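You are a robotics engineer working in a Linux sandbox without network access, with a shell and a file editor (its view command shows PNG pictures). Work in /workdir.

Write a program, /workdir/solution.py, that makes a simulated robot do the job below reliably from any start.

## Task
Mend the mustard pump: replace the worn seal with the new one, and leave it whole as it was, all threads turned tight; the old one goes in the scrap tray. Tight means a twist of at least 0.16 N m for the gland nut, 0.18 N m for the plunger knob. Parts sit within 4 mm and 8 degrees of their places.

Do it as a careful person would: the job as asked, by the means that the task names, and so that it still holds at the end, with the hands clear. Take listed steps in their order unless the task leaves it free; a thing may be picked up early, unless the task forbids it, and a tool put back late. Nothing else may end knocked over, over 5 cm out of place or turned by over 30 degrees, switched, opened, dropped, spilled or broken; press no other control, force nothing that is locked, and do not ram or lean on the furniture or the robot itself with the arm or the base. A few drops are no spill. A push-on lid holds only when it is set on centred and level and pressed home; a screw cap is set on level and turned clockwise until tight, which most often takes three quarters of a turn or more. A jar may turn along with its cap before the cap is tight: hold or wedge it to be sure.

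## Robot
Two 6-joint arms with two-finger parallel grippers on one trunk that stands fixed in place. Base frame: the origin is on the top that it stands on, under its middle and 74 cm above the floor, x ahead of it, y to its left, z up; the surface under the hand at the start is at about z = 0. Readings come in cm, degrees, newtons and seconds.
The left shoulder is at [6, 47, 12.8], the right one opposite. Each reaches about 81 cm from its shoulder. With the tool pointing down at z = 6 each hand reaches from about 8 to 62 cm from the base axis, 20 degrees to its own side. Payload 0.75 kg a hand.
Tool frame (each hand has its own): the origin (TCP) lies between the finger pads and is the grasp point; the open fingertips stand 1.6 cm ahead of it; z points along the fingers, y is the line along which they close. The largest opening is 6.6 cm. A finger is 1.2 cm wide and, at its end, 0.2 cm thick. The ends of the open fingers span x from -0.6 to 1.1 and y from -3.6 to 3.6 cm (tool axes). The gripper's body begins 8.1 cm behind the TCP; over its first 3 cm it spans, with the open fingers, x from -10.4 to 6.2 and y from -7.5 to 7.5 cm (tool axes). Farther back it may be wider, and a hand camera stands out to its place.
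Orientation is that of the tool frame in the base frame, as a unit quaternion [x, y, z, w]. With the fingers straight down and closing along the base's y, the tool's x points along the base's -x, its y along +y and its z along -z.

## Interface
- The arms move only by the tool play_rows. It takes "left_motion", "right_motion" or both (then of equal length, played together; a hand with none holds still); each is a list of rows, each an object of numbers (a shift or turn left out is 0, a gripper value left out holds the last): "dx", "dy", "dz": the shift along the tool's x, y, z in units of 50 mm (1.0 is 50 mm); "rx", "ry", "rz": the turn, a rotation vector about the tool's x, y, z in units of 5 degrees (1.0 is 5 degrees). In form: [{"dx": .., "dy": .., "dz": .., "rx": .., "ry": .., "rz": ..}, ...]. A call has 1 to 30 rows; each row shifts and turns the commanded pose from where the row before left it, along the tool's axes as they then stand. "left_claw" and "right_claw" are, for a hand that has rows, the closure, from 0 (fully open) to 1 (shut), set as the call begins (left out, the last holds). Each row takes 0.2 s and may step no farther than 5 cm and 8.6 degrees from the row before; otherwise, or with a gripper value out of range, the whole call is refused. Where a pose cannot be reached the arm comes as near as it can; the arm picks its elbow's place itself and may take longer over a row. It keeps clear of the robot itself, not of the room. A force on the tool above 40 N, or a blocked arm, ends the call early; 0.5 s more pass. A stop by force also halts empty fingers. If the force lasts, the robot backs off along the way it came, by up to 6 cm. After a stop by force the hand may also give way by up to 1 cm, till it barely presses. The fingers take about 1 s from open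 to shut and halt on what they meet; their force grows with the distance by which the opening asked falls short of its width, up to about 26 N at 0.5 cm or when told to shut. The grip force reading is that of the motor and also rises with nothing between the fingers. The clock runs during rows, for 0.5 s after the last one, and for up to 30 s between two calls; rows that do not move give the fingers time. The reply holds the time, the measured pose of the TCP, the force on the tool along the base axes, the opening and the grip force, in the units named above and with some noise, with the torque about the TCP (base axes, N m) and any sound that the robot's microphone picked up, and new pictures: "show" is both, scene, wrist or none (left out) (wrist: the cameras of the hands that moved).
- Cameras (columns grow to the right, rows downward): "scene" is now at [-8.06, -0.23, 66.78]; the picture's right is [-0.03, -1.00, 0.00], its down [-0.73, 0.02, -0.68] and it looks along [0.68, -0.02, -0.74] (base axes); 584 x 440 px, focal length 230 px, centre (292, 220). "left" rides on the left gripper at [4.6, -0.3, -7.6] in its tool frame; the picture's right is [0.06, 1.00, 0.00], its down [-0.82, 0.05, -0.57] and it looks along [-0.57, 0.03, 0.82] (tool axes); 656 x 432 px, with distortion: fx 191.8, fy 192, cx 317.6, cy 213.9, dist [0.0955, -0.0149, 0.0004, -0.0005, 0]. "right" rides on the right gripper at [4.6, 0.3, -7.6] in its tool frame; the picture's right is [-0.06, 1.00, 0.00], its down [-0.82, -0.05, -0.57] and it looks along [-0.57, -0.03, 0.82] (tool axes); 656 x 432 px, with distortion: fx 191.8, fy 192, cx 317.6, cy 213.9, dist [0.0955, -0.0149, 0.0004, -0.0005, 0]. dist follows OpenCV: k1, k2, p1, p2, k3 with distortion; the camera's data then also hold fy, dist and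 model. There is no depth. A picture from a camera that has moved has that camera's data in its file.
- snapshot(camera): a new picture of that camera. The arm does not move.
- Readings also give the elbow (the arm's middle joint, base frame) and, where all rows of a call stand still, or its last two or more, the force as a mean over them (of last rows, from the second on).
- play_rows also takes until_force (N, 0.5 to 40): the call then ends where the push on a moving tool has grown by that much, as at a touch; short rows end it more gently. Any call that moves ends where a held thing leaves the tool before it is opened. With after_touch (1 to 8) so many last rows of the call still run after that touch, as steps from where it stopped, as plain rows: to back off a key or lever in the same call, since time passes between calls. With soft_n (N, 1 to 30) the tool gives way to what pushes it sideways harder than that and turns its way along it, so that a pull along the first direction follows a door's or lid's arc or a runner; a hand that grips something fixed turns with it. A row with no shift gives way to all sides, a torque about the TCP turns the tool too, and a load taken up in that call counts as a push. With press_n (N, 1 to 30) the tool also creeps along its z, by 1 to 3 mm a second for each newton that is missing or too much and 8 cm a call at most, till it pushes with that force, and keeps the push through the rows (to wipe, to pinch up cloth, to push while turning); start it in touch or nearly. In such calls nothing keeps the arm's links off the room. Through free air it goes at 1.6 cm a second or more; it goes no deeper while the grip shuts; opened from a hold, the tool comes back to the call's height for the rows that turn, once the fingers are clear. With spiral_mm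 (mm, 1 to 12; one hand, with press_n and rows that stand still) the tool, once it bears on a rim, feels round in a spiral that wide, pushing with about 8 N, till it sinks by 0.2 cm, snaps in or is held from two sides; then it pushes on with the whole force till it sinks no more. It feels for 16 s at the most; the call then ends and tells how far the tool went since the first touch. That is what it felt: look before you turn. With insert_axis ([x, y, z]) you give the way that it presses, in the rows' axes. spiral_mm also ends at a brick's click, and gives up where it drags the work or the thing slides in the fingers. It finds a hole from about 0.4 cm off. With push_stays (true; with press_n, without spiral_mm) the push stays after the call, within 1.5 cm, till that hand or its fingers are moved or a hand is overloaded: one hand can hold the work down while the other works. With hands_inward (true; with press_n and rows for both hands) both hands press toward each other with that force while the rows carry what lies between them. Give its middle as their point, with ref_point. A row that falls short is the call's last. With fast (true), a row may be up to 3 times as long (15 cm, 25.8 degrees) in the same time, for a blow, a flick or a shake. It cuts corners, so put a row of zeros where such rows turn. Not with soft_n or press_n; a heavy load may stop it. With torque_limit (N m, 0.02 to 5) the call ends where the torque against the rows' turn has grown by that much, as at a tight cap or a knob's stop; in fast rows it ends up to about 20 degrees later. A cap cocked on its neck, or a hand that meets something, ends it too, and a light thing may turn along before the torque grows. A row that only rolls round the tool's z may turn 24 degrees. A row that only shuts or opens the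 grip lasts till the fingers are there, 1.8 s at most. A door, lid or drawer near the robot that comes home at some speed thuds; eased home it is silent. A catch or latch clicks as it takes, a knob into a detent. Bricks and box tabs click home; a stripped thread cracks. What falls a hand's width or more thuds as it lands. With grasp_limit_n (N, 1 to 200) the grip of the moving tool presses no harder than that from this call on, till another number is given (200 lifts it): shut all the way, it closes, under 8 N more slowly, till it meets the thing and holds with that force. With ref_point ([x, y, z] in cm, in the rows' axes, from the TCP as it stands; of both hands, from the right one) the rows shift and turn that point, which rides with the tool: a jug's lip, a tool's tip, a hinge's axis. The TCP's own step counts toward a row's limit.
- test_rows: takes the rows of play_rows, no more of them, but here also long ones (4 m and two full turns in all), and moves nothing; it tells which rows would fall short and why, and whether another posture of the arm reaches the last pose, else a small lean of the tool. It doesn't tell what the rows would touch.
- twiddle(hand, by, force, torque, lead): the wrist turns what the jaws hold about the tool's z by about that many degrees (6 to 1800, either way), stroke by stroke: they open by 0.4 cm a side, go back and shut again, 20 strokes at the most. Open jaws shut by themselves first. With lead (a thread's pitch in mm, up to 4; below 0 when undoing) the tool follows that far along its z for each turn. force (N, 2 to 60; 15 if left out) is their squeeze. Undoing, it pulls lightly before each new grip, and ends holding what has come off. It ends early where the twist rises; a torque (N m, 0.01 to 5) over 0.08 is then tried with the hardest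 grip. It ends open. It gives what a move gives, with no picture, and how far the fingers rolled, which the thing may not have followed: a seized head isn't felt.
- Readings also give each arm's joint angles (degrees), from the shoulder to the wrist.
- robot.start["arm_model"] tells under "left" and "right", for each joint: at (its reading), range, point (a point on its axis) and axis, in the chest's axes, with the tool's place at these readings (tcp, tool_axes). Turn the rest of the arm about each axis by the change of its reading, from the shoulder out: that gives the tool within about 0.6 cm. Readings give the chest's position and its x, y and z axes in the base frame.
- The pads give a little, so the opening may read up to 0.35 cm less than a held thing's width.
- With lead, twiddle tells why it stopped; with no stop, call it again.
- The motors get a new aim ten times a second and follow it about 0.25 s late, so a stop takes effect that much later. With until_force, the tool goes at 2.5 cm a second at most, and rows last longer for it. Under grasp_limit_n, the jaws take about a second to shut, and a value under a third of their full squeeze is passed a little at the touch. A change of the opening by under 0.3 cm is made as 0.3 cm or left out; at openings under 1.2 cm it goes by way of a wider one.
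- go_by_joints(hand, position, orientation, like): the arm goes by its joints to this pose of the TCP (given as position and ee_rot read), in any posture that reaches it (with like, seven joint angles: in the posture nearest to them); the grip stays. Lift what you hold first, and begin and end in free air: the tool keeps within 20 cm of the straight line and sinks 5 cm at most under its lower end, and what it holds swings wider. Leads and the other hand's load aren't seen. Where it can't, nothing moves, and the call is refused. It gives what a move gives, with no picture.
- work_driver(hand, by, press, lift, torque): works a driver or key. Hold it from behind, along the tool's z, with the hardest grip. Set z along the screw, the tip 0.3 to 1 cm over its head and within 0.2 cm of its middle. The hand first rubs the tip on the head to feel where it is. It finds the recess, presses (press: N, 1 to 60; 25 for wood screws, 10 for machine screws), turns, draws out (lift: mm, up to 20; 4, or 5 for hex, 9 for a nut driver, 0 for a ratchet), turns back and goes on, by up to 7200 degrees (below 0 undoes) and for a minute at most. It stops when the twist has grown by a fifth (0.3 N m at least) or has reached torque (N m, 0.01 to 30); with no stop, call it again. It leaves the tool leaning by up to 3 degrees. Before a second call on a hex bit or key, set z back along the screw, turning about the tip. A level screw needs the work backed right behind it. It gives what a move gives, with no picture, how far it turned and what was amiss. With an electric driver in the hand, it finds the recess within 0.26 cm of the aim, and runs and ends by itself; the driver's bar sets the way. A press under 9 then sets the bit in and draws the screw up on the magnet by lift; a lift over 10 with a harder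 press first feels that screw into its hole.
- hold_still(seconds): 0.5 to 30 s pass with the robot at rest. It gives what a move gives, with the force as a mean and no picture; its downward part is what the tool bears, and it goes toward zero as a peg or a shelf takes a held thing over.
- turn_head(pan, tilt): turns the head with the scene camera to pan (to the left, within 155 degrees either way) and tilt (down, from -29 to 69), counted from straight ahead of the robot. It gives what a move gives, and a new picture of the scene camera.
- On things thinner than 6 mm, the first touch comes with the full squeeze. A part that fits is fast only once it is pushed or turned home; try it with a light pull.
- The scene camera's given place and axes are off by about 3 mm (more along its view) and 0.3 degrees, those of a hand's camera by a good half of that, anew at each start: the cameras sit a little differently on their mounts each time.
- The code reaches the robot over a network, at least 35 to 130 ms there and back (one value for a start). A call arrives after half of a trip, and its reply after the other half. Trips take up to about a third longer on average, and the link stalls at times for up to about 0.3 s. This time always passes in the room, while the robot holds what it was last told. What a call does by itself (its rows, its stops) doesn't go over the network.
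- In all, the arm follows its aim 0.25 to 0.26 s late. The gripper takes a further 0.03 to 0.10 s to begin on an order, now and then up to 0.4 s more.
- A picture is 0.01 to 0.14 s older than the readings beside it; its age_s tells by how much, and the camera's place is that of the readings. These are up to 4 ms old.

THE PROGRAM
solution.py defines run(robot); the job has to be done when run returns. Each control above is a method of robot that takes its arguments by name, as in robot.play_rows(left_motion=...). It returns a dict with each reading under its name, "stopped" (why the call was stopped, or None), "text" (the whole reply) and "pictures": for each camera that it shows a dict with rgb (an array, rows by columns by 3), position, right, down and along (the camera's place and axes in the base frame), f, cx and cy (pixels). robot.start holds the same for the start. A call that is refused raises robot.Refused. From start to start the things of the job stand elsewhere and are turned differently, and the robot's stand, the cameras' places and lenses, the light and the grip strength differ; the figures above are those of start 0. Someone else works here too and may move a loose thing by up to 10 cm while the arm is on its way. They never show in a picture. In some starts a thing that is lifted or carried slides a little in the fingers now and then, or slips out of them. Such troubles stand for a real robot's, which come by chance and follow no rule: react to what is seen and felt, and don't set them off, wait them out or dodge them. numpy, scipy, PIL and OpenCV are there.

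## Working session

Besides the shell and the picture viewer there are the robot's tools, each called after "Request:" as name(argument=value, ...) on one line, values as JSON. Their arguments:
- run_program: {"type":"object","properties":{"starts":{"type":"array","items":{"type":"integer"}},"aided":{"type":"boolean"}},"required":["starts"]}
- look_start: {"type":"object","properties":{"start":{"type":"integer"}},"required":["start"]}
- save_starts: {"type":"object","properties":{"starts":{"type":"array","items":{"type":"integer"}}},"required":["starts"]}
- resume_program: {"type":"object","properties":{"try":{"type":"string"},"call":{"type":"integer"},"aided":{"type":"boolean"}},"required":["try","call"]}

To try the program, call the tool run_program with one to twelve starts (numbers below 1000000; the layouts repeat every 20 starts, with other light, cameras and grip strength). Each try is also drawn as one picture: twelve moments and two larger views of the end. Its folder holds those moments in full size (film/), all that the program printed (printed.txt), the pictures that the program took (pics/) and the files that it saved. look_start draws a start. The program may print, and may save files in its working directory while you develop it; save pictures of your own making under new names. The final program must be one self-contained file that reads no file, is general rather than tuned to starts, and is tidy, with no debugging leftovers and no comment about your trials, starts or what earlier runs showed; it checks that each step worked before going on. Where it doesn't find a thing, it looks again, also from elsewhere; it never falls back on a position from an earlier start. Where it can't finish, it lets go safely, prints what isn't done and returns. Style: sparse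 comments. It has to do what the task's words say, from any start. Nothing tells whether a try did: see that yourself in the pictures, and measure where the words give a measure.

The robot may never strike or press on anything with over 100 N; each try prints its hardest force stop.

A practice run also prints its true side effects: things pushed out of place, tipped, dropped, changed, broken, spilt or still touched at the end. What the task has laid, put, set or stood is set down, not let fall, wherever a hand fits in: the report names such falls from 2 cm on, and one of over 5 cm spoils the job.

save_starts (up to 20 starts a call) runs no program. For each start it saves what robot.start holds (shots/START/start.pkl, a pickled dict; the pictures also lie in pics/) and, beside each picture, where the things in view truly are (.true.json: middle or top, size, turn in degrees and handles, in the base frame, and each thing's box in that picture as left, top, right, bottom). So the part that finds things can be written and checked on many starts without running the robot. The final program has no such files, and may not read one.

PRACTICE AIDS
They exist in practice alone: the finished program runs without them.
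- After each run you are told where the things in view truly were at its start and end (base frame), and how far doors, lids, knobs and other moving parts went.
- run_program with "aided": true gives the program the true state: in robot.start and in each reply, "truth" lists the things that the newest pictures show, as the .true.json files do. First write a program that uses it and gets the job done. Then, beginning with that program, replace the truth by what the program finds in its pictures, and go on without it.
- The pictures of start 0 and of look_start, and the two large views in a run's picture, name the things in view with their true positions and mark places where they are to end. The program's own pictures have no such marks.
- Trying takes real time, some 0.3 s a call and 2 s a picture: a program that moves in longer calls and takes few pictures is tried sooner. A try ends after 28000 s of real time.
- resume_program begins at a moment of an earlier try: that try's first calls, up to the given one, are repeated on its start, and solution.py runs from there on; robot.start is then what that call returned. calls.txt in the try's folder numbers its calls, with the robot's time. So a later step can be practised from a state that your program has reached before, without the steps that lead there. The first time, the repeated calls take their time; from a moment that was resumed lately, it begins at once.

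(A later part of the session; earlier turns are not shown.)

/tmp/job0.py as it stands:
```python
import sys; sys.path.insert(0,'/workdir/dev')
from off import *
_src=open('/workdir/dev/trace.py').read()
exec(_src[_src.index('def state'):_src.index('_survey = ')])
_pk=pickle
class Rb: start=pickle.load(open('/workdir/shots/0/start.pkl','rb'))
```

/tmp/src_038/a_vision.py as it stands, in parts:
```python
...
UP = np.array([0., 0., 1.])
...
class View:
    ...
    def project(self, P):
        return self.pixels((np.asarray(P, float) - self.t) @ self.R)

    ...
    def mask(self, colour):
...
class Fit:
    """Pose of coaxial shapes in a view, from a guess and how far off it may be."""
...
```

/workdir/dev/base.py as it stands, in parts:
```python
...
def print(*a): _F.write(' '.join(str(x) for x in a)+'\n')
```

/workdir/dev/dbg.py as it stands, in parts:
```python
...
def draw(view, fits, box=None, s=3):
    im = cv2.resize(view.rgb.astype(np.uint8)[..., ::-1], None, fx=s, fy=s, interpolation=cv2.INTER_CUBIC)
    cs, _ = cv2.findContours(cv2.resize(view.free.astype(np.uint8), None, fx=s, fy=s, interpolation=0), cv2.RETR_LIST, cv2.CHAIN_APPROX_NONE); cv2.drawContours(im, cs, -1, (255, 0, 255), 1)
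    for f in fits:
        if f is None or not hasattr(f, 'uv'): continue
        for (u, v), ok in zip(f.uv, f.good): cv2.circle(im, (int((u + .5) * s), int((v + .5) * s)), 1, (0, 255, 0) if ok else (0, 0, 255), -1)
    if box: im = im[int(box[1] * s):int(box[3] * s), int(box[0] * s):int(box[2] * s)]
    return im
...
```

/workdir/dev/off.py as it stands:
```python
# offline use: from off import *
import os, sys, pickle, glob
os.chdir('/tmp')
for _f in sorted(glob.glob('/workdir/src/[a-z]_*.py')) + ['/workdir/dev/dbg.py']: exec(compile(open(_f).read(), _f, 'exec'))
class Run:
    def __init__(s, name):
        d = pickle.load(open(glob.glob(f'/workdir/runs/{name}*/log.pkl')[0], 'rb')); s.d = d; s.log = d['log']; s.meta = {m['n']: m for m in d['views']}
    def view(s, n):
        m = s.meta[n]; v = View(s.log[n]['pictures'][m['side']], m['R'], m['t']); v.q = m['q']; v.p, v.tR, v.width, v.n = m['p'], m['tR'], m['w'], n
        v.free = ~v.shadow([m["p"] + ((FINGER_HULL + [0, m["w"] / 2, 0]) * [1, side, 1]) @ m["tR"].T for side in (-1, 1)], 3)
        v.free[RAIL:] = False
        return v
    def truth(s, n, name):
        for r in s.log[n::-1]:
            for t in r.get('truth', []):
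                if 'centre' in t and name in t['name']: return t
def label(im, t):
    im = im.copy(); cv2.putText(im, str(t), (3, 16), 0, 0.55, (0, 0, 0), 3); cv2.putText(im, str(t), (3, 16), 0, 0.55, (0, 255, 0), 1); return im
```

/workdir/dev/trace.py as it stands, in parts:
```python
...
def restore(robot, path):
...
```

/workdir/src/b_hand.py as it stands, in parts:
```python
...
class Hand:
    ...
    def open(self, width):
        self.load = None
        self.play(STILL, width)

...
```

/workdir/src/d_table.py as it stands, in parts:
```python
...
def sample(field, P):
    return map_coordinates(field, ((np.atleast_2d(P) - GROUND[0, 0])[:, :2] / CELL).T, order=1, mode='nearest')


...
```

View /tmp/m.png

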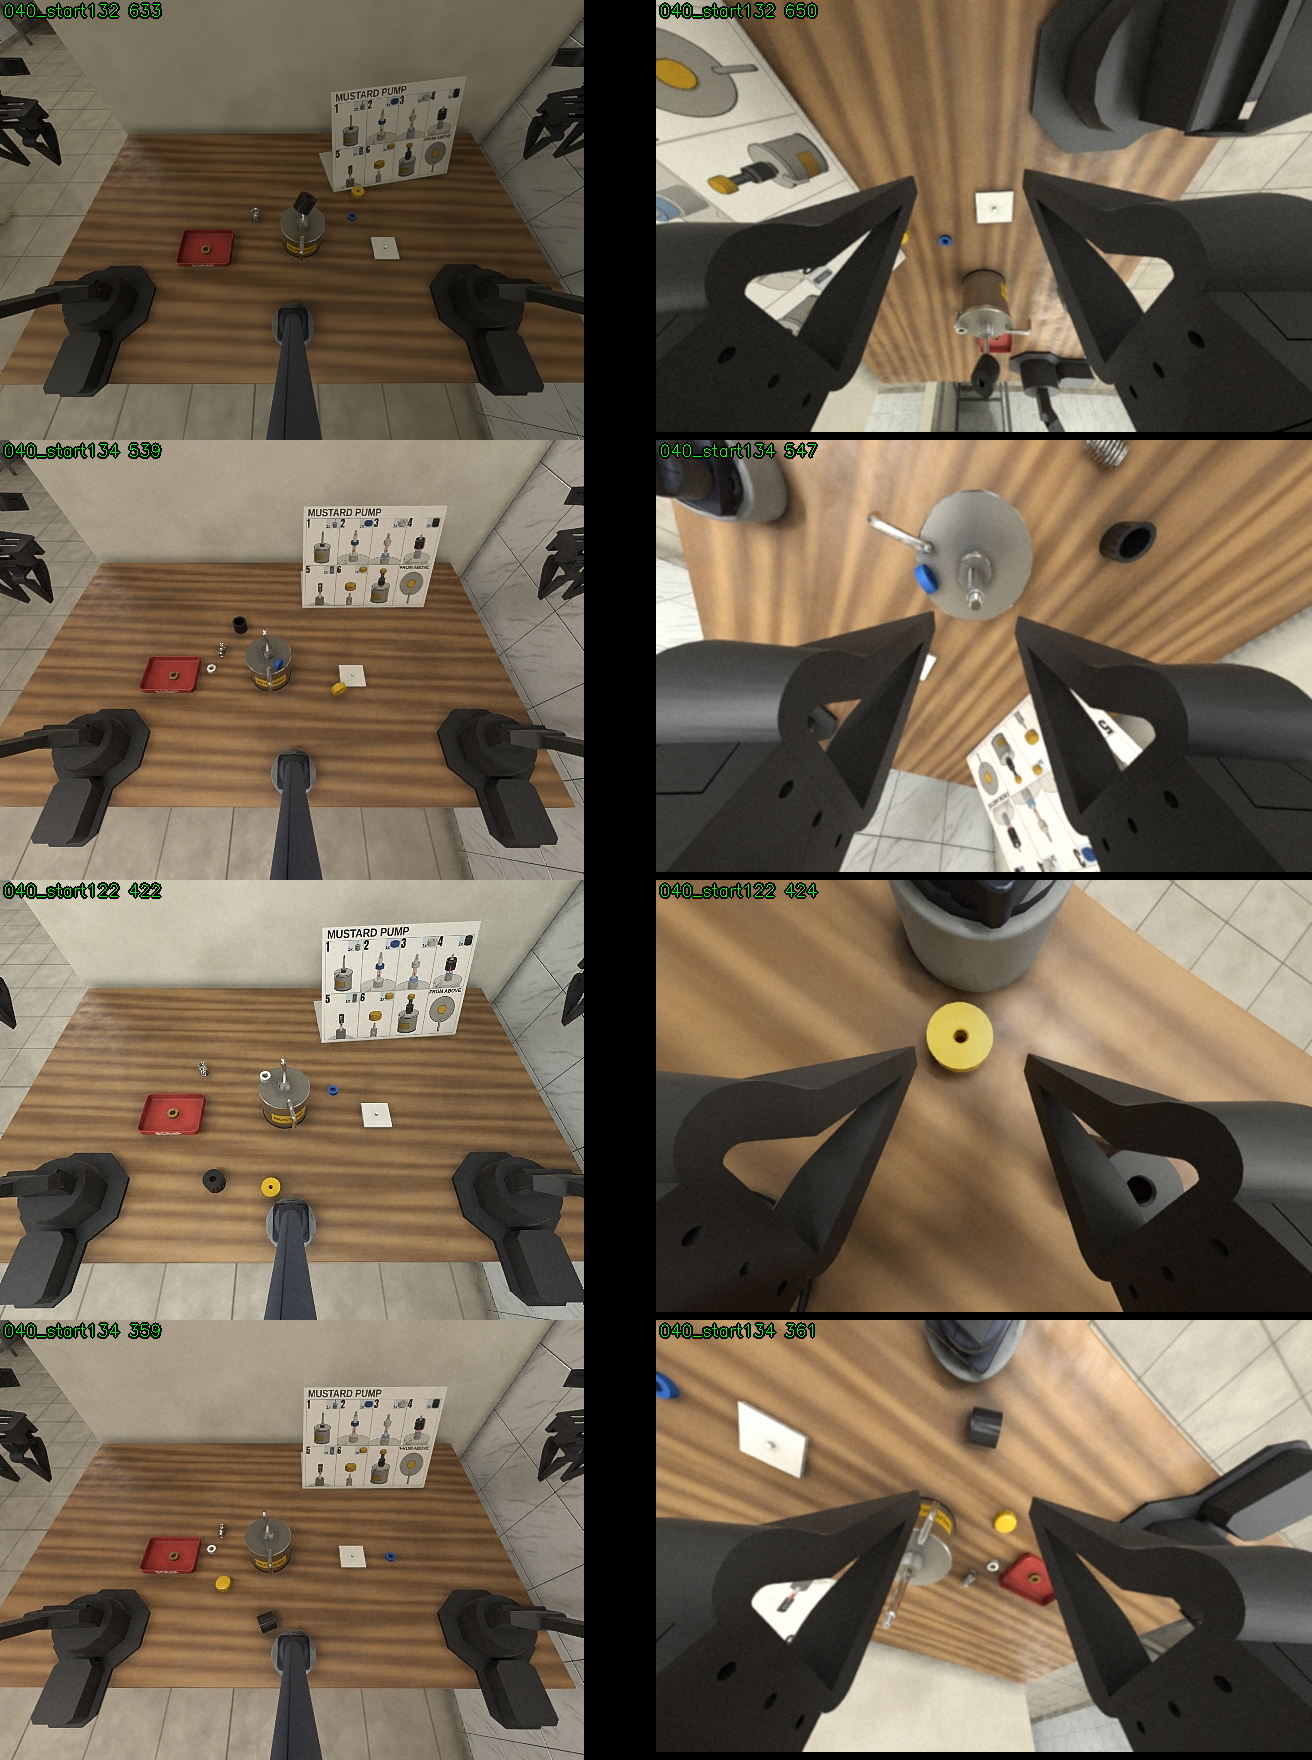

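```bash
cd /tmp; cat > s7.py <<'E'
exec(open('/tmp/job0.py').read())
r=Run('040_start122'); v=r.view(424)
class R2: start=r.log[421]
job=restore(R2,'/workdir/runs/040_start122/cp_d3.pkl')
k=job.knob; near=np.array([8.32,4.75,.95]); print(v.project(near), v.project([7.8,4.4,1]))
print(k.axis, sample(job.table.tall,near))
for ax in (UP,-UP):
  for s in (12,30):
    f=Fit(v,[k.shape],near-ax*k.height/2,ax,shift=np.array([.6,.6,.1]),tilt=.5,search=s); print(ax,s,f.foot,f.share,f.count)
im=draw(v,[f],(220,80,400,240),3); m=v.mask('yellow'); print(m.sum(), [c[155,290] for c in v.cache['tints']])
cv2.imwrite('/tmp/m.png',im)
E
python3 s7.py
```

```text
[303.88 171.88] [304.33 162.68]
[0. 0. 1.] [0.14]
[0. 0. 1.] 12 [7.41 4.08 0.1 ] [0.41] [29]
[0. 0. 1.] 30 [7.41 4.08 0.1 ] [0.41] [29]
[-0. -0. -1.] 12 [7.73 4.35 2.3 ] [0.92] [55]
[-0. -0. -1.] 30 [7.72 4.35 2.3 ] [0.92] [55]
221 [np.float32(-0.14105225), np.float32(0.3500905), np.float32(0.4157343)]
```

```bash
cd /workdir && wc -l src/* && cat src/a_vision.py src/b_hand.py
```

```text
  333 src/a_vision.py
  308 src/b_hand.py
  106 src/c_parts.py
  147 src/d_table.py
  689 src/e_job.py
 1583 total
"""Replaces the worn seal of the mustard pump. Lengths are in cm, angles in degrees."""
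from contextlib import suppress
from itertools import islice

import cv2
import numpy as np
from scipy.ndimage import distance_transform_edt, map_coordinates
from scipy.spatial.transform import Rotation

UP = np.array([0., 0., 1.])
FLAT = np.array([1., 1., 0.])
CELL = .5
GROUND = np.stack(np.meshgrid(np.arange(-15, 75, CELL), np.arange(-70, 70, CELL), 0., indexing='ij'), -1)[:, :, 0]


def unit(v):
    return v / (np.linalg.norm(v, axis=-1, keepdims=True) + 1e-12)


def rot(v):
    return cv2.Rodrigues(np.radians(np.asarray(v, float)))[0]


def rotvec(R):
    return Rotation.from_matrix(R).as_rotvec(degrees=True)


def angle(a, b):
    return float(np.degrees(np.arccos(np.clip(a @ b, -1, 1))))


def basis(axis, toward):
    e = unit(toward - axis * (axis @ toward))
    return np.stack([e, np.cross(axis, e), axis], 1)


def heading(degrees):
    return rot(degrees * UP)[:, 0]


def rims(r, z0, z1, foot, axis=UP, n=16):
    """Points on the two rims of a cylinder."""
    th = np.arange(n) * 2 * np.pi / n
    P = np.concatenate([np.c_[r * np.cos(th), r * np.sin(th), np.full(n, z)] for z in (z0, z1)])
    return foot + P @ basis(axis, np.array([.6, .7, .1])).T


def refine(residual, x, sigma, weight, scale, rounds=3):
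    """Robust Gauss-Newton with a zero-mean prior on x."""
    for _ in range(rounds):
        r = residual(x)
        J = np.stack([(residual(x + 1e-4 * e) - r) / 1e-4 for e in np.eye(len(x))], 1)
        Jw = J.T * (weight / (1 + (r / scale) ** 2))
        x = x - np.linalg.solve(Jw @ J + np.diag(sigma ** -2.), Jw @ r + x / sigma ** 2)
    return x


class Shape:
    """A round part: solids (r, z0, z1) and the edges (arc, r, z, channel) that it shows, true to within rough."""

    def __init__(self, solids, edges, rough=0.):
        self.solids, self.edges, self.rough = solids, edges, rough
        self.radius = max(s[0] for s in solids)
        self.height = max(s[2] for s in solids)


class View:
    """A picture and its camera."""

    def __init__(self, pic, R=None, t=None):
        self.rgb = pic['rgb'].astype(np.float32)
        if R is None:
            u, _, v = np.linalg.svd(np.stack([pic['right'], pic['down'], pic['along']], 1))
            R, t = u @ v, np.array(pic['position'], float)
        self.R, self.t = R, t
        self.K = np.array([[pic['f'], 0, pic['cx']], [0, pic.get('fy', pic['f']), pic['cy']], [0, 0, 1.]])
        self.dist = np.array(pic.get('dist', [0.] * 5), float)
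        self.h, self.w = self.rgb.shape[:2]
        self.free = self.changed = np.ones((self.h, self.w), bool)
        self.cache = {}

    def pixels(self, Q):
        z = np.maximum(Q[..., 2], .5)
        x, y = Q[..., 0] / z, Q[..., 1] / z
        k1, k2, p1, p2, _ = self.dist
        r2 = np.minimum(x * x + y * y, 4.5)
        g = 1 + k1 * r2 + k2 * r2 * r2
        x, y = x * g + 2 * p1 * x * y + p2 * (r2 + 2 * x * x), y * g + p1 * (r2 + 2 * y * y) + 2 * p2 * x * y
        return np.stack([self.K[0, 0] * x + self.K[0, 2], self.K[1, 1] * y + self.K[1, 2]], -1)

    def project(self, P):
        return self.pixels((np.asarray(P, float) - self.t) @ self.R)

    def rays(self, uv):
        uv = np.asarray(uv, float).reshape(-1, 1, 2)
        n = cv2.undistortPointsIter(uv, self.K, self.dist, None, None, (3, 30, 1e-6))[:, 0]
        return unit(np.c_[n, np.ones(len(n))]) @ self.R.T

    def on_plane(self, uv, z):
        d = self.rays(uv)
        return self.t + d * ((z - self.t[2]) / np.minimum(d[:, 2:], -1e-3))

    def sees(self, uv):
        u, v = np.round(uv).astype(int).T
        inside = (u > 4) & (u < self.w - 5) & (v > 4) & (v < self.h - 5)
        return inside & self.free[np.clip(v, 0, self.h - 1), np.clip(u, 0, self.w - 1)]

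    def values(self, image, P):
        """What an image of this view holds at those of these points that are in sight."""
        uv = self.project(P)
        u, v = uv[self.sees(uv)].round().astype(int).T
        return image[v, u]

    def hull(self, P):
        return cv2.convexHull(np.clip(self.project(P), -2000, 2000).round().astype(np.int32))

    def shadow(self, bodies, margin=0):
        """The pixels that these convex bodies cover."""
        out = np.zeros((self.h, self.w), np.uint8)
        for P in bodies:
            if ((P - self.t) @ self.R[:, 2]).max() > 1:
                cv2.fillConvexPoly(out, self.hull(P), 1)
        return cv2.dilate(out, np.ones((2 * margin + 1,) * 2, np.uint8)) > 0

    def mask(self, colour):
        if 'tints' not in self.cache:
            r, g, b = cv2.split(np.log(cv2.GaussianBlur(self.rgb, (0, 0), .8) + 8))
            tints = np.stack([r - g, g - b, (r + g + b) / 3], -1)
            top = self.values(tints, GROUND[30:140:3, 60:220:3].reshape(-1, 3))
            top = np.r_[top[(top[:, 0] > .1) & (abs(top[:, 1] - top[:, 0] - .15) < .25)], [WOOD]]
            wood = np.median(top[top[:, :2].sum(1) >= np.median(top[:, :2].sum(1))], 0)
            wood = np.median(np.r_[top[abs(top - wood)[:, :2].sum(1) < .15], [wood]], 0)
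            self.cache['tints'] = cv2.split(tints - wood)
        return COLOURS[colour](*self.cache['tints']) & self.free

    def compare(self, earlier):
        """Notes what has changed since an earlier picture, if that was taken from the same place."""
        if np.linalg.norm(rotvec(self.R.T @ earlier.R)) < .3:
            now, then = (np.log(cv2.GaussianBlur(view.rgb, (0, 0), .8) + 25) for view in (self, earlier))
            self.changed = abs(now - then - np.median(now - then, (0, 1))).max(2) > .13

    def channel(self, name):
        if name not in self.cache:
            r, g, b = cv2.split(cv2.GaussianBlur(self.rgb, (0, 0), .6))
            self.cache[name] = CHANNELS[name](r, g, b)
        return self.cache[name]


def closed(image, size):
    return cv2.morphologyEx(image, cv2.MORPH_CLOSE, cv2.getStructuringElement(cv2.MORPH_ELLIPSE, (size, size)))


def texture(level):
    """High where fine bright and dark lines lie close together."""
    return closed(np.minimum(closed(level, 5) + closed(-level, 5), .3), 9)


def contrast(level):
    mean, square = (cv2.GaussianBlur(x, (0, 0), 2) for x in (level, level ** 2))
    return np.sqrt(np.maximum(square - mean ** 2, 0))


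# Each channel is higher on its part than around it; a step of 1 is a faint edge.
CHANNELS = {
    'yellow': lambda r, g, b: (np.minimum(r, g) - b) / 10,
    'grey': lambda r, g, b: 20 * (b - r) / ((r + g + b) / 3 + 30),
    'dark': lambda r, g, b: -(r + g + b) / 24,
    'black': lambda r, g, b: CHANNELS['dark'](r, g, b) + .6 * CHANNELS['grey'](r, g, b),
    'white': lambda r, g, b: (b - .4 * r) / 7,
    'blue': lambda r, g, b: (b - r) / 8,
    'ochre': lambda r, g, b: 20 * (2 * np.log(g + 8) - np.log(r + 8) - np.log(b + 8)),
    'coil': lambda r, g, b: 12 * texture(np.log((r + g + b) / 3 + 25)) + .6 * closed(CHANNELS['grey'](r, g, b), 7),
}

# Colours by their log red/green, log green/blue and log brightness, each less that of the table top.
WOOD = np.float32([.25, .35, 4.65])
COLOURS = {
    'wood': lambda a, b, v: (abs(a) < .09) & (abs(b) < .15) & (a + b > -.17),
    'red': lambda a, b, v: (a > .25) & (a - b > .3),
    'yellow': lambda a, b, v: (b > .5) & (a < .15),
    'ochre': lambda a, b, v: (b - 1.5 * a > .17) & (b > .08) & (b < .55),
    'blue': lambda a, b, v: a + b < -.95,
    'white': lambda a, b, v: (a + b < -.2) & (a + b > -.9) & (v > 0),
    'black': lambda a, b, v: (a + b < -.2) & (a + b > -.9) & (v < -.1) | (v < -1.2),
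    'steel': lambda a, b, v: (a + b < -.17) & (a + b > -.9) & (v > -.55),
    'grey': lambda a, b, v: (a + b < -.17) & (a + b > -.9),
    'coil': lambda a, b, v: (closed(-a - b, 7) > .08) & (a + b > -.9) & (contrast(v) > .08),
}


def hidden(P, eye, solids):
    out = np.zeros(len(P), bool)
    D = eye - P + [0, 0, 1e-9]
    nearest = -(P[:, :2] * D[:, :2]).sum(1) / ((D[:, :2] ** 2).sum(1) + 1e-9)
    for r, z0, z1 in solids:
        ta, tb = (z0 - P[:, 2]) / D[:, 2], (z1 - P[:, 2]) / D[:, 2]
        lo, hi = np.maximum(np.minimum(ta, tb), 0), np.minimum(np.maximum(ta, tb), 1)
        t = np.clip(nearest, lo, np.maximum(hi, lo))
        out |= (hi > lo) & (np.linalg.norm(P[:, :2] + t[:, None] * D[:, :2], axis=1) < r)
    return out


def outline(edge, eye, focal):
    """Points, tangents and outward normals of an edge, for an eye in the x-z plane."""
    arc, r, z = edge[:3]
    limb = np.arccos(min(r / (eye[0] + 1e-9), 1))
    if arc in ('top', 'bottom'):
        arc = 'far' if (eye[2] > z) == (arc == 'top') else 'near'
    if arc == 'side':
        n = max(2, int((z[1] - z[0]) * 3)) if limb > .3 else 0
        zs, th = np.tile(np.linspace(z[0], z[1], n + 2)[1:-1], 2), np.repeat([limb, -limb], n)
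        T = np.tile(UP, (2 * n, 1))
    else:
        n = int(np.clip(1.8 * r * focal / np.hypot(eye[0], eye[2] - z), 20, 120))
        th = (np.arange(n) + .5) / n * 2 * np.pi - np.pi
        lo, hi = {'far': (limb, 4), 'back': (1.9, 4), 'near': (0, limb), 'all': (0, 4)}[arc]
        th = th[(abs(th) > lo) & (abs(th) < hi)]
        zs, T = th * 0 + z, np.stack([-np.sin(th), np.cos(th), th * 0], 1)
    N = np.stack([np.cos(th), np.sin(th), th * 0], 1)
    return N * r + zs[:, None] * UP, T, N


def edge_points(view, shapes, foot, axis, levels, blockers):
    B = basis(axis, view.t - foot)
    eye, groups = (view.t - foot) @ B, []
    for i, (shape, h) in enumerate(zip(shapes, levels)):
        own = [(r - .06, z0 + .03, z1 - .03) for r, z0, z1 in shape.solids]
        above = [(r + .12, z0 + k + .03, z1 + k + .1) for other, k in zip(shapes[i + 1:], levels[i + 1:])
                 for r, z0, z1 in other.solids]
        for edge in shape.edges:
            P, T, N = outline(edge, eye - h * UP, view.K[0, 0])
            W = foot + (P + h * UP) @ B.T
            uv = view.project(W)
            n = unit(view.project(W + .01 * T @ B.T) - uv)[:, ::-1] * [1, -1]
            n *= np.sign(((view.project(W + .01 * N @ B.T) - uv) * n).sum(1))[:, None]
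            ok = view.sees(uv) & ~hidden(P, eye - h * UP, own) & ~hidden(P + h * UP, eye, above)
            if edge[0] == 'top':
                ok &= ~hidden(P, 2 * P - eye + h * UP, own)
            for other, c, a in blockers:
                C = basis(a, view.t - c)
                ok &= ~hidden((W - c) @ C, (view.t - c) @ C, [(r + .2, z0 - .15, z1 + .15) for r, z0, z1 in other.solids])
            if ok.any():
                groups.append(dict(part=np.full(ok.sum(), i), channel=edge[3], P=P[ok], uv=uv[ok], n=n[ok]))
    return B, groups


def find_edges(view, channel, uv, n, reach):
    """Offset along each normal at which the channel falls most, and a weight for it."""
    t = np.arange(-reach - 1, reach + 1.01, .5)
    profile = 0
    for side in (-1, 0, 1):
        q = uv[:, None] + n[:, None] * t[:, None] + side * n[:, None, ::-1] * [1, -1]
        profile = profile + map_coordinates(view.channel(channel), [q[..., 1], q[..., 0]], order=1, mode='nearest') / 3
    G, t = profile[:, :-4] - profile[:, 4:], t[2:-2]
    peak = (G[:, 1:-1] >= G[:, :-2]) & (G[:, 1:-1] > G[:, 2:])
    score = np.where(peak, G[:, 1:-1] * (1 - .5 * (t[1:-1] / reach) ** 2), 0)
    k, i = score.argmax(1) + 1, np.arange(len(uv))
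    before, top, after = G[i, k - 1], G[i, k], G[i, k + 1]
    offset = t[k] + .5 * np.clip(.5 * (before - after) / np.minimum(before - 2 * top + after, -1e-6), -1, 1)
    return offset, np.where(score.max(1) > 0, np.clip(top - .6, 0, 1), 0)


def best_shift(view, groups, reach):
    d = np.arange(-reach, reach + 1)
    score = np.zeros((len(d), len(d)))
    for g in groups:
        gy, gx = np.gradient(cv2.GaussianBlur(view.channel(g['channel']), (0, 0), 1.5))
        u, v = g['uv'].round().astype(int).T[:, :, None, None]
        u, v = np.clip(u + d, 0, view.w - 1), np.clip(v + d[:, None], 0, view.h - 1)
        fall = -(gx[v, u] * g['n'][:, 0, None, None] + gy[v, u] * g['n'][:, 1, None, None])
        score += (np.clip(fall, -.3, 1) * view.free[v, u]).sum(0)
    row, col = np.unravel_index(score.argmax(), score.shape)
    return np.array([d[col], d[row]], float)


def patches(view, mask, shape, z):
    """Middles, taken at height z, of the patches that are about as large as the shape would be there."""
    mask = cv2.morphologyEx(mask.astype(np.uint8), cv2.MORPH_CLOSE, np.ones((3, 3), np.uint8))
    _, _, stats, middles = cv2.connectedComponentsWithStats(mask)
    found = []
    for area, uv in zip(stats[1:, 4], middles[1:]):
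        if area > 5 and view.rays(uv)[0, 2] < -.2:
            p = view.on_plane(uv, z)[0]
            size = area / (cv2.contourArea(view.hull(rims(shape.radius, -shape.height / 2, shape.height / 2, p))) + 1)
            if .12 < size < 2.2:
                found.append((abs(np.log(size)), p))
    return [p for _, p in sorted(found, key=lambda f: f[0])]


class Fit:
    """Pose of coaxial shapes in a view, from a guess and how far off it may be."""

    def __init__(self, view, shapes, foot, axis, levels=(0,), shift=.5, tilt=2., slide=0., search=0, blockers=()):
        count, levels = len(shapes), np.array(levels, float)
        sigma = np.r_[np.ones(3) * shift, [np.radians(tilt)] * 2, np.ones(count) * slide] + 1e-5
        pivot, across = levels.mean() + shapes[-1].height / 2, basis(axis, view.t - foot)[:, :2]

        def pose(x):
            a = unit(axis + across @ x[3:5])
            return foot + pivot * (axis - a) + x[:3], a, levels + x[5:]

        def residual(x):
            c, a, h = pose(x)
            return ((view.project(c + (P + h[part, None] * UP) @ basis(a, B[:, 0]).T) - found) * n).sum(1)

        x, slack = np.zeros(5 + count), max(1, shapes[0].rough * view.K[0, 0] / np.linalg.norm(view.t - foot))
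        self.view, self.foot, self.axis, self.levels = view, foot, axis, levels
        self.share, self.count = np.zeros(count), np.zeros(count, int)
        for reach in (0,) * bool(search) + (6, 4, 2.5, 2, 2):
            B, groups = edge_points(view, shapes, *pose(x), blockers)
            if not groups:
                return
            P, uv, n, part = (np.concatenate([g[k] for g in groups]) for k in ('P', 'uv', 'n', 'part'))
            if reach:
                reach = max(reach, round(1.5 * slack))
                offset, weight = np.hstack([find_edges(view, g['channel'], g['uv'], g['n'], reach) for g in groups])
                found = uv + n * offset[:, None]
                x = refine(residual, x, sigma, weight * 1.5, reach / 4)
            else:
                shifts = [best_shift(view, [g for g in groups if g['part'][0] == i], search) for i in range(count)]
                found = uv + np.array(shifts)[part]
                x = refine(residual, x, sigma, np.full(len(P), .03), 8)
        self.foot, self.axis, self.levels = pose(x)
        good = (weight > .3) & (abs(residual(x)) < slack)
        self.count = np.bincount(part[good], minlength=count)
< truncated lines 333-342 >
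...= np.array([.17, .85, .45, .22, .3, .3])  # how far friction leaves each joint behind its aim
RUN_UP = np.array([.3, .7, .9, .35, .5, 0])  # and how far each has to go to get over it
SAG = 2.5
GIVE = 7  # by so much the upright tool may lean to reach high
OPEN = 6.6
RAIL = 385  # from this row down a hand's picture shows the gripper
TIP = 1.65
FINGER_EDGE = np.array([[1.507, 1.635, -1.5], [.928, .014, 1.712], [-.08, -.01, 1.646], [-1.762, .454, -3.]])
FINGER_HULL = np.r_[FINGER_EDGE, [[2., 3.2, -4.], [2.2, 4.5, -6.], [-2.6, .7, -5.5], [-2.6, 4.5, -5.5]]]
KEYS = ('dx', 'dy', 'dz', 'rx', 'ry', 'rz')
STILL = np.zeros((1, 6))


class Trouble(Exception):
    pass


class FellShort(Trouble):
    pass


def lattice(*spans, step):
    """Points on the faces of a box."""
    P = np.stack(np.meshgrid(*(np.linspace(a, b, int((b - a) / step) + 2) for a, b in spans)), -1).reshape(-1, 3)
    return np.unique(P[((P == P.min(0)) | (P == P.max(0))).any(1)], axis=0)


FINGER = np.r_[lattice((-.3, 1.), (0, .3), (.6, TIP), step=1.2), lattice((-1.2, 1.4), (0, 1.2), (-1.2, -.4), step=1.4),
               lattice((-2, 1.8), (.4, 2.6), (-3.4, -2.4), step=1.5), lattice((-2.3, 2.2), (.4, 2.7), (-5.8, -4.4), step=1.6)]
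BODY = np.r_[lattice((-2.4, 2.4), (-7.5, 7.5), (-9.4, -7), step=1.7), lattice((3.5, 6.2), (-1.2, 1.2), (-9, -7.2), step=1.9),
             lattice((-11.2, -7.5), (-2.7, 2.7), (-13, -9.3), step=1.9), lattice((-6, -4), (-2.7, 2.7), (-13, -10.6), step=2.5),
             lattice((-3.2, 3.2), (-3.2, 3.2), (-22, -12), step=3.4)]


class Hand:
    """One arm. Its poses are those of a model that is corrected by what its camera sees."""

    def __init__(self, robot, side):
        self.robot, self.side, self.sign = robot, side, 1 if side == 'left' else -1
        model, chest = robot.start['arm_model'][side], np.array([0, 0, robot.start['chest position'][2]])
        self.q0, self.range = np.array(model['at'])[JOINTS], np.array(model['range'], float)[JOINTS]
        self.range[[2, 4], 0] = 25, 10  # keeps the elbow bent and the wrist from flipping
        self.points, self.axes = np.array(model['point'])[JOINTS] + chest, unit(np.array(model['axis'])[JOINTS])
        self.base = self.points[0] * FLAT
        self.p0 = np.array(model['tcp']) + chest
        self.R0 = Rotation.from_matrix(np.array(model['tool_axes']).T).as_matrix()
        self.mount = np.array([4.66, -.28 * self.sign, -7.57])
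        self.mount_R = Rotation.from_euler('zyx', (90 - 4.2 * self.sign, -35, -2.42 * self.sign), degrees=True).as_matrix()
        self.fix = np.zeros(12)  # joint offsets, shift and turn of the camera
        self.load, self.grip = None, None
        self.take(robot.start)
        self.along = -UP
        self.drop_aim()

    def chain(self, q):
        R, t, points, axes = np.eye(3), np.zeros(3), [], []
        for point, axis, turn in zip(self.points, self.axes, q - self.q0):
            points.append(R @ point + t)
            axes.append(R @ axis)
            Q = rot(axis * turn)
            t, R = t + R @ (point - Q @ point), R @ Q
        return R @ self.p0 + t, R @ self.R0, np.array(points), np.array(axes)

    def pose(self, q):
        return self.chain(q + self.fix[:6])[:2]

    def jacobian(self, q):
        p, R, points, axes = self.chain(q)
        return p, R, np.vstack([np.radians(np.cross(axes, p - points).T), axes.T])

    def solve(self, p, along, roll, q):
        """Joint angles near q that put the TCP at p with the fingers pointing along; None if out of reach."""
        q = np.r_[q[:5], roll]
        for _ in range(20):
            at, R, J = self.jacobian(q + self.fix[:6])
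            e = np.r_[p - at, R[:, :2].T @ np.degrees(np.cross(R[:, 2], along))]
            if abs(e).max() < 3e-3:
                return q
            J = np.vstack([J[:3], R[:, :2].T @ J[3:]])[:, :5]
            step = np.linalg.solve(J.T @ J + 1e-4 * np.eye(5), J.T @ e)
            q[:5] += step * min(1, 25 / abs(step).max())
            q[:5] = np.clip(q[:5], self.range[:5, 0] + 3, self.range[:5, 1] - 2)
        return None

    def posture(self, p, along, roll=0.):
        out = p - self.base
        yaw = self.q0[0] + self.axes[0, 2] * np.degrees(np.arctan2(out[1], out[0]) - self.heading())
        return self.solve(p, along, roll, np.array([yaw, 20, 95, 0, 70, 0]))

    def upright(self, p, roll=0.):
        """Posture with the fingers down, or at the edge of its reach leaning outward a little."""
        for lean in np.radians(range(GIVE)):
            q = self.posture(p, unit(lean * unit((p - self.base) * FLAT) - UP), roll)
            if q is not None:
                return q

    def heading(self):
        out = self.points[4] - self.base
        return np.arctan2(out[1], out[0])

    def rolled(self, q, x):
        """q with the roll that brings the tool's x nearest to x."""
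        R = self.pose(q)[1]
        roll = (q[5] - self.sign * np.degrees(np.arctan2(R[:, 1] @ x, R[:, 0] @ x)) + 180) % 360 - 180
        return np.r_[q[:5], np.clip(roll, -170, 170)]

    def placed(self, p, R, near=None):
        """Posture with the TCP at p and these tool axes; None if out of reach."""
        q = self.posture(p, R[:, 2]) if near is None else self.solve(p, R[:, 2], near[5], near)
        return None if q is None else self.rolled(q, R[:, 0])

    def backed(self, q, by):
        p, R = self.pose(q)
        return self.placed(p - by * R[:, 2], R, q)

    def take(self, reply):
        self.reply = reply
        q = np.array(reply[self.side + '_joint angles'])[JOINTS]
        p, R, J = self.jacobian(q)
        read = Rotation.from_quat(reply[self.side + '_ee_rot']).as_matrix()
        Jw = J.T * np.array([100, 100, 100, 15, 15, 15.]) ** 2
        e = np.r_[reply[self.side + '_position'] - p, rotvec(read @ R.T)]
        self.q = q + np.linalg.solve(Jw @ J + 900 * np.eye(6), Jw @ e)
        self.p, self.R = self.pose(self.q)
        self.width, self.twist = reply[self.side + '_grip_width'], reply[self.side + '_torque'][2]
        return reply

    def drop_aim(self):
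        """Begins afresh from where the hand is, as the robot does after a stop."""
        self.lag, self.sag, self.aim = np.zeros(6), np.zeros(6), self.chain(self.q)[:2]

    def trail(self, lag, sag):
        """Notes how far the joints are behind the aim; more than they can sag is put down to the reckoning of the aim."""
        self.lag, self.sag = lag, sag / max(1, abs(sag).max() / SAG)
        (p0, R0), (p1, R1) = self.chain(self.q + sag)[:2], self.chain(self.q + self.sag)[:2]
        self.aim = self.aim[0] + p1 - p0, R1 @ R0.T @ self.aim[1]

    def play(self, rows, width=None, **options):
        """Plays rows of shifts (cm) and turns (degrees) along the tool's axes."""
        options[self.side + '_motion'] = [dict(zip(KEYS, (np.array(row) / 5).tolist())) for row in rows]
        if width is not None:
            options[self.side + '_claw'] = float(np.clip(1 - width / OPEN, 0, 1))
        reply = self.take(self.robot.play_rows(**options))
        for row in rows:
            p, R = self.aim
            self.aim = p + R @ row[:3], R @ rot(row[3:])
        short = 'out of reach' in reply['text'] or np.linalg.norm(self.aim[0] - self.chain(self.q + self.sag)[0]) > 5
        if reply['stopped'] or short or 'spiral_mm' in options:
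            self.drop_aim()
        if self.load and self.slipped():
            raise Trouble(f'the {self.load.name} slipped from the fingers')
        if reply['stopped'] and not {'torque_limit', 'spiral_mm'} & set(options):
            raise Trouble(f'the {self.side} arm was stopped: {reply["stopped"]}')
        if short and 'spiral_mm' not in options:
            raise FellShort(f'the {self.side} hand did not get where it was sent')
        return reply

    def follow(self, path, touching=False):
        """Plays a joint path, aiming ahead of each joint by its friction."""
        lag, anchor, (p, R), rows = self.lag, self.q, self.aim, []
        for q in path:
            moves = abs(q - anchor) > .3 * PLAY
            lag, anchor = np.where(moves, PLAY * np.sign(q - anchor), lag), np.where(moves, q, anchor)
            p1, R1 = self.chain(q + lag + self.sag)[:2]
            for left in range(int(max(np.linalg.norm(p1 - p) / 4.8, np.linalg.norm(rotvec(R.T @ R1)) / 8.4)) + 1, 0, -1):
                rows.append(np.r_[R.T @ (p1 - p), rotvec(R.T @ R1)] / left)
                p, R = p + R @ rows[-1][:3], R @ rot(rows[-1][3:])
        along = self.pose(path[-1])[1][:, 2]
        self.along = along if angle(along, -UP) > GIVE else -UP
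        try:
            for i in range(0, len(rows), 30):
                self.play(rows[i:i + 30])
        except FellShort:
            i = np.linalg.norm(np.array(path) - self.q, axis=1).argmin()
            if np.linalg.norm(self.pose(path[i])[0] - self.p) > 2.5:
                raise
            return self.follow(path[i + 1:], touching) if path[i + 1:] else None
        behind = path[-1] + lag - self.q
        lag = np.clip(behind, -1.5 * PLAY, 1.5 * PLAY)
        self.trail(lag, self.sag if touching else self.sag + behind - lag)

    def line(self, q, end, step=3.):
        """Joint path from q to end, with the TCP on a straight line if that is within reach."""
        (p0, R0), (p1, R1) = self.pose(q), self.pose(end)
        swing = abs(end[5] - q[5]) + abs(end[0] - q[0]) + angle(R0[:, 2], R1[:, 2])
        n, path = int(max(np.linalg.norm(p1 - p0) / step, swing / 7)) + 1, [q]
        for t in np.arange(1, n + 1) / n:
            along = unit(R0[:, 2] * (1 - t) + R1[:, 2] * t)
            path.append(self.solve(p0 + (p1 - p0) * t, along, q[5] + (end[5] - q[5]) * t, path[-1]))
            if path[-1] is None or abs(path[-1] - path[-2]).max() > 20:
                return list(np.linspace(q, end, max(n, int(abs(end - q).max() / 6) + 1) + 1)[1:])
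        return path[1:]

    def reach(self, p, R=None):
        """Posture at p with these tool axes, or with the present ones."""
        R = np.c_[self.R[:, :2], self.along] if R is None else R
        q = self.placed(p, R, self.q)
        if q is None and angle(R[:, 2], -UP) < GIVE:
            q = self.upright(p, self.q[5])
        if q is None:
            raise Trouble(f'the {self.side} hand does not reach {np.round(p, 1)}')
        return q

    def move(self, p, R=None, step=3., touching=False):
        self.follow(self.line(self.q, self.reach(p, R), step), touching)

    def settle(self, p, across, deep=.26):
        """Comes up to p from behind, correcting the aim each time, as sticking joints ignore small steps."""
        end = self.reach(p)
        back = self.reach(p - .6 * self.along) - end
        way = np.where([0, 1, 1, 0, 1, 0] * back > 0, -1, 1)
        start = end - way * np.maximum(abs(back), RUN_UP)
        path = self.line(self.q, start, 1.5)
        for gain in (1, .6, .6, .6, .6):
            e = self.R.T @ (p - self.p)
            if np.hypot(*e[:2]) < across and abs(e[2]) < deep:
                break
            self.follow(path + [start, (start + end) / 2, end], True)
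            self.trail(way * PLAY, self.sag + gain * (end - self.q))
            path = [start]

    def relax(self, down=0.):
        """Aims where the hand is, so that it pulls on nothing."""
        (p, R), (p1, R1) = self.aim, self.chain(self.q + self.sag)[:2]
        self.lag = np.zeros(6)
        self.play([np.r_[R.T @ (p1 - down * UP - p), rotvec(R.T @ R1)] / 2] * 2)

    def feel(self):
        """Presses down and circles until what it holds sinks no more."""
        self.play(STILL, press_n=5, spiral_mm=3, insert_axis=(-UP @ self.aim[1]).tolist())

    def spin(self, roll):
        """Rolls the wrist alone."""
        turn = (roll - self.q[5]) * -self.sign
        n = int(abs(turn) // 23) + 1
        self.play([[0, 0, 0, 0, 0, turn / n]] * n)

    def shut(self, force):
        self.play(STILL, 0, grasp_limit_n=force)

    def open(self, width):
        self.load = None
        self.play(STILL, width)

    def slipped(self):
        return self.width < .72 * self.grip

    def load_pose(self):
        return self.p + self.R @ self.load.held[0], self.R @ self.load.held[1]

    def outline(self, width):
        """Points on the hand and on what it holds, in the tool frame."""
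        finger = FINGER + [0, width / 2, 0]
        held = [self.load.points(*self.load.held)] if self.load else []
        return np.concatenate([finger, finger * [1, -1, 1], BODY] + held)

    def camera(self, q, fix):
        p, R = self.chain(q + fix[:6])[:2]
        return R @ self.mount_R @ rot(fix[9:12]), p + R @ (self.mount + fix[6:9])

    def look(self):
        reply = self.play(STILL, show='wrist')
        view = View(reply['pictures'][self.side], *self.camera(self.q, self.fix))
        fingers = [self.p + ((FINGER_HULL + [0, self.width / 2, 0]) * [1, side, 1]) @ self.R.T for side in (-1, 1)]
        view.q, view.free = self.q, ~view.shadow(fingers, 3)
        view.free[RAIL:] = False
        return view

    def find_mount(self, reply):
        """Finds how the camera sits on the hand from the outline of the open fingers."""
        view = View(reply['pictures'][self.side], self.mount_R, self.mount)
        P, T = [], []
        for side in (-1, 1):
            corners = (FINGER_EDGE + [0, OPEN / 2, 0]) * [1, side, 1]
            for a, b, n in zip(corners, corners[1:], (16, 8, 20)):
                P.append(np.linspace(a, b, n + 4)[2:-2])
                T.append(np.tile(side * (b - a), (n, 1)))
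        P, T, x = np.concatenate(P), np.concatenate(T), np.zeros(3)
        for reach in (12, 10, 8, 6, 4, 3, 2, 2):
            uv = view.project(P - x)
            n = unit(view.project(P + .001 * T - x) - uv)[:, ::-1] * [-1, 1]
            offset, weight = find_edges(view, 'dark', uv, n, reach)
            x = refine(lambda x: ((view.project(P - x) - uv) * n).sum(1) - offset, x, np.full(3, .25), weight, reach / 4, 2)
        found = np.mean((abs(offset) < .7) & (weight > .3)) > .6
        self.mount = self.mount + x * found
        return found

    def calibrate(self, fits, foot):
        """Corrects the arm model so that the upright pump stands in one place in all these views."""
        def residual(x):
            out, c = [], foot + np.r_[x[12:], 0]
            for fit in fits:
                (R, t), (P, uv, n) = self.camera(fit.view.q, x), fit.points
                out.append(((fit.view.pixels((c + P @ basis(UP, t - c).T - t) @ R) - uv) * n).sum(1))
            return np.concatenate(out)

        sigma = np.array([1.2, .8, 1.2, 2, 2, 2, .03, .03, .05, .25, .25, .25, .5, .5])
        x = refine(residual, np.zeros(14), sigma, .3, 30)
        x = refine(residual, x, sigma, .3, 1)
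        self.misfit = np.mean(abs(residual(x)) > 1.5)
        if self.misfit > .15:
            raise Trouble('the views of the pump do not agree')
        self.fix = x[:12]
        self.p, self.R = self.pose(self.q)
        return foot + np.r_[x[12:], 0]
```

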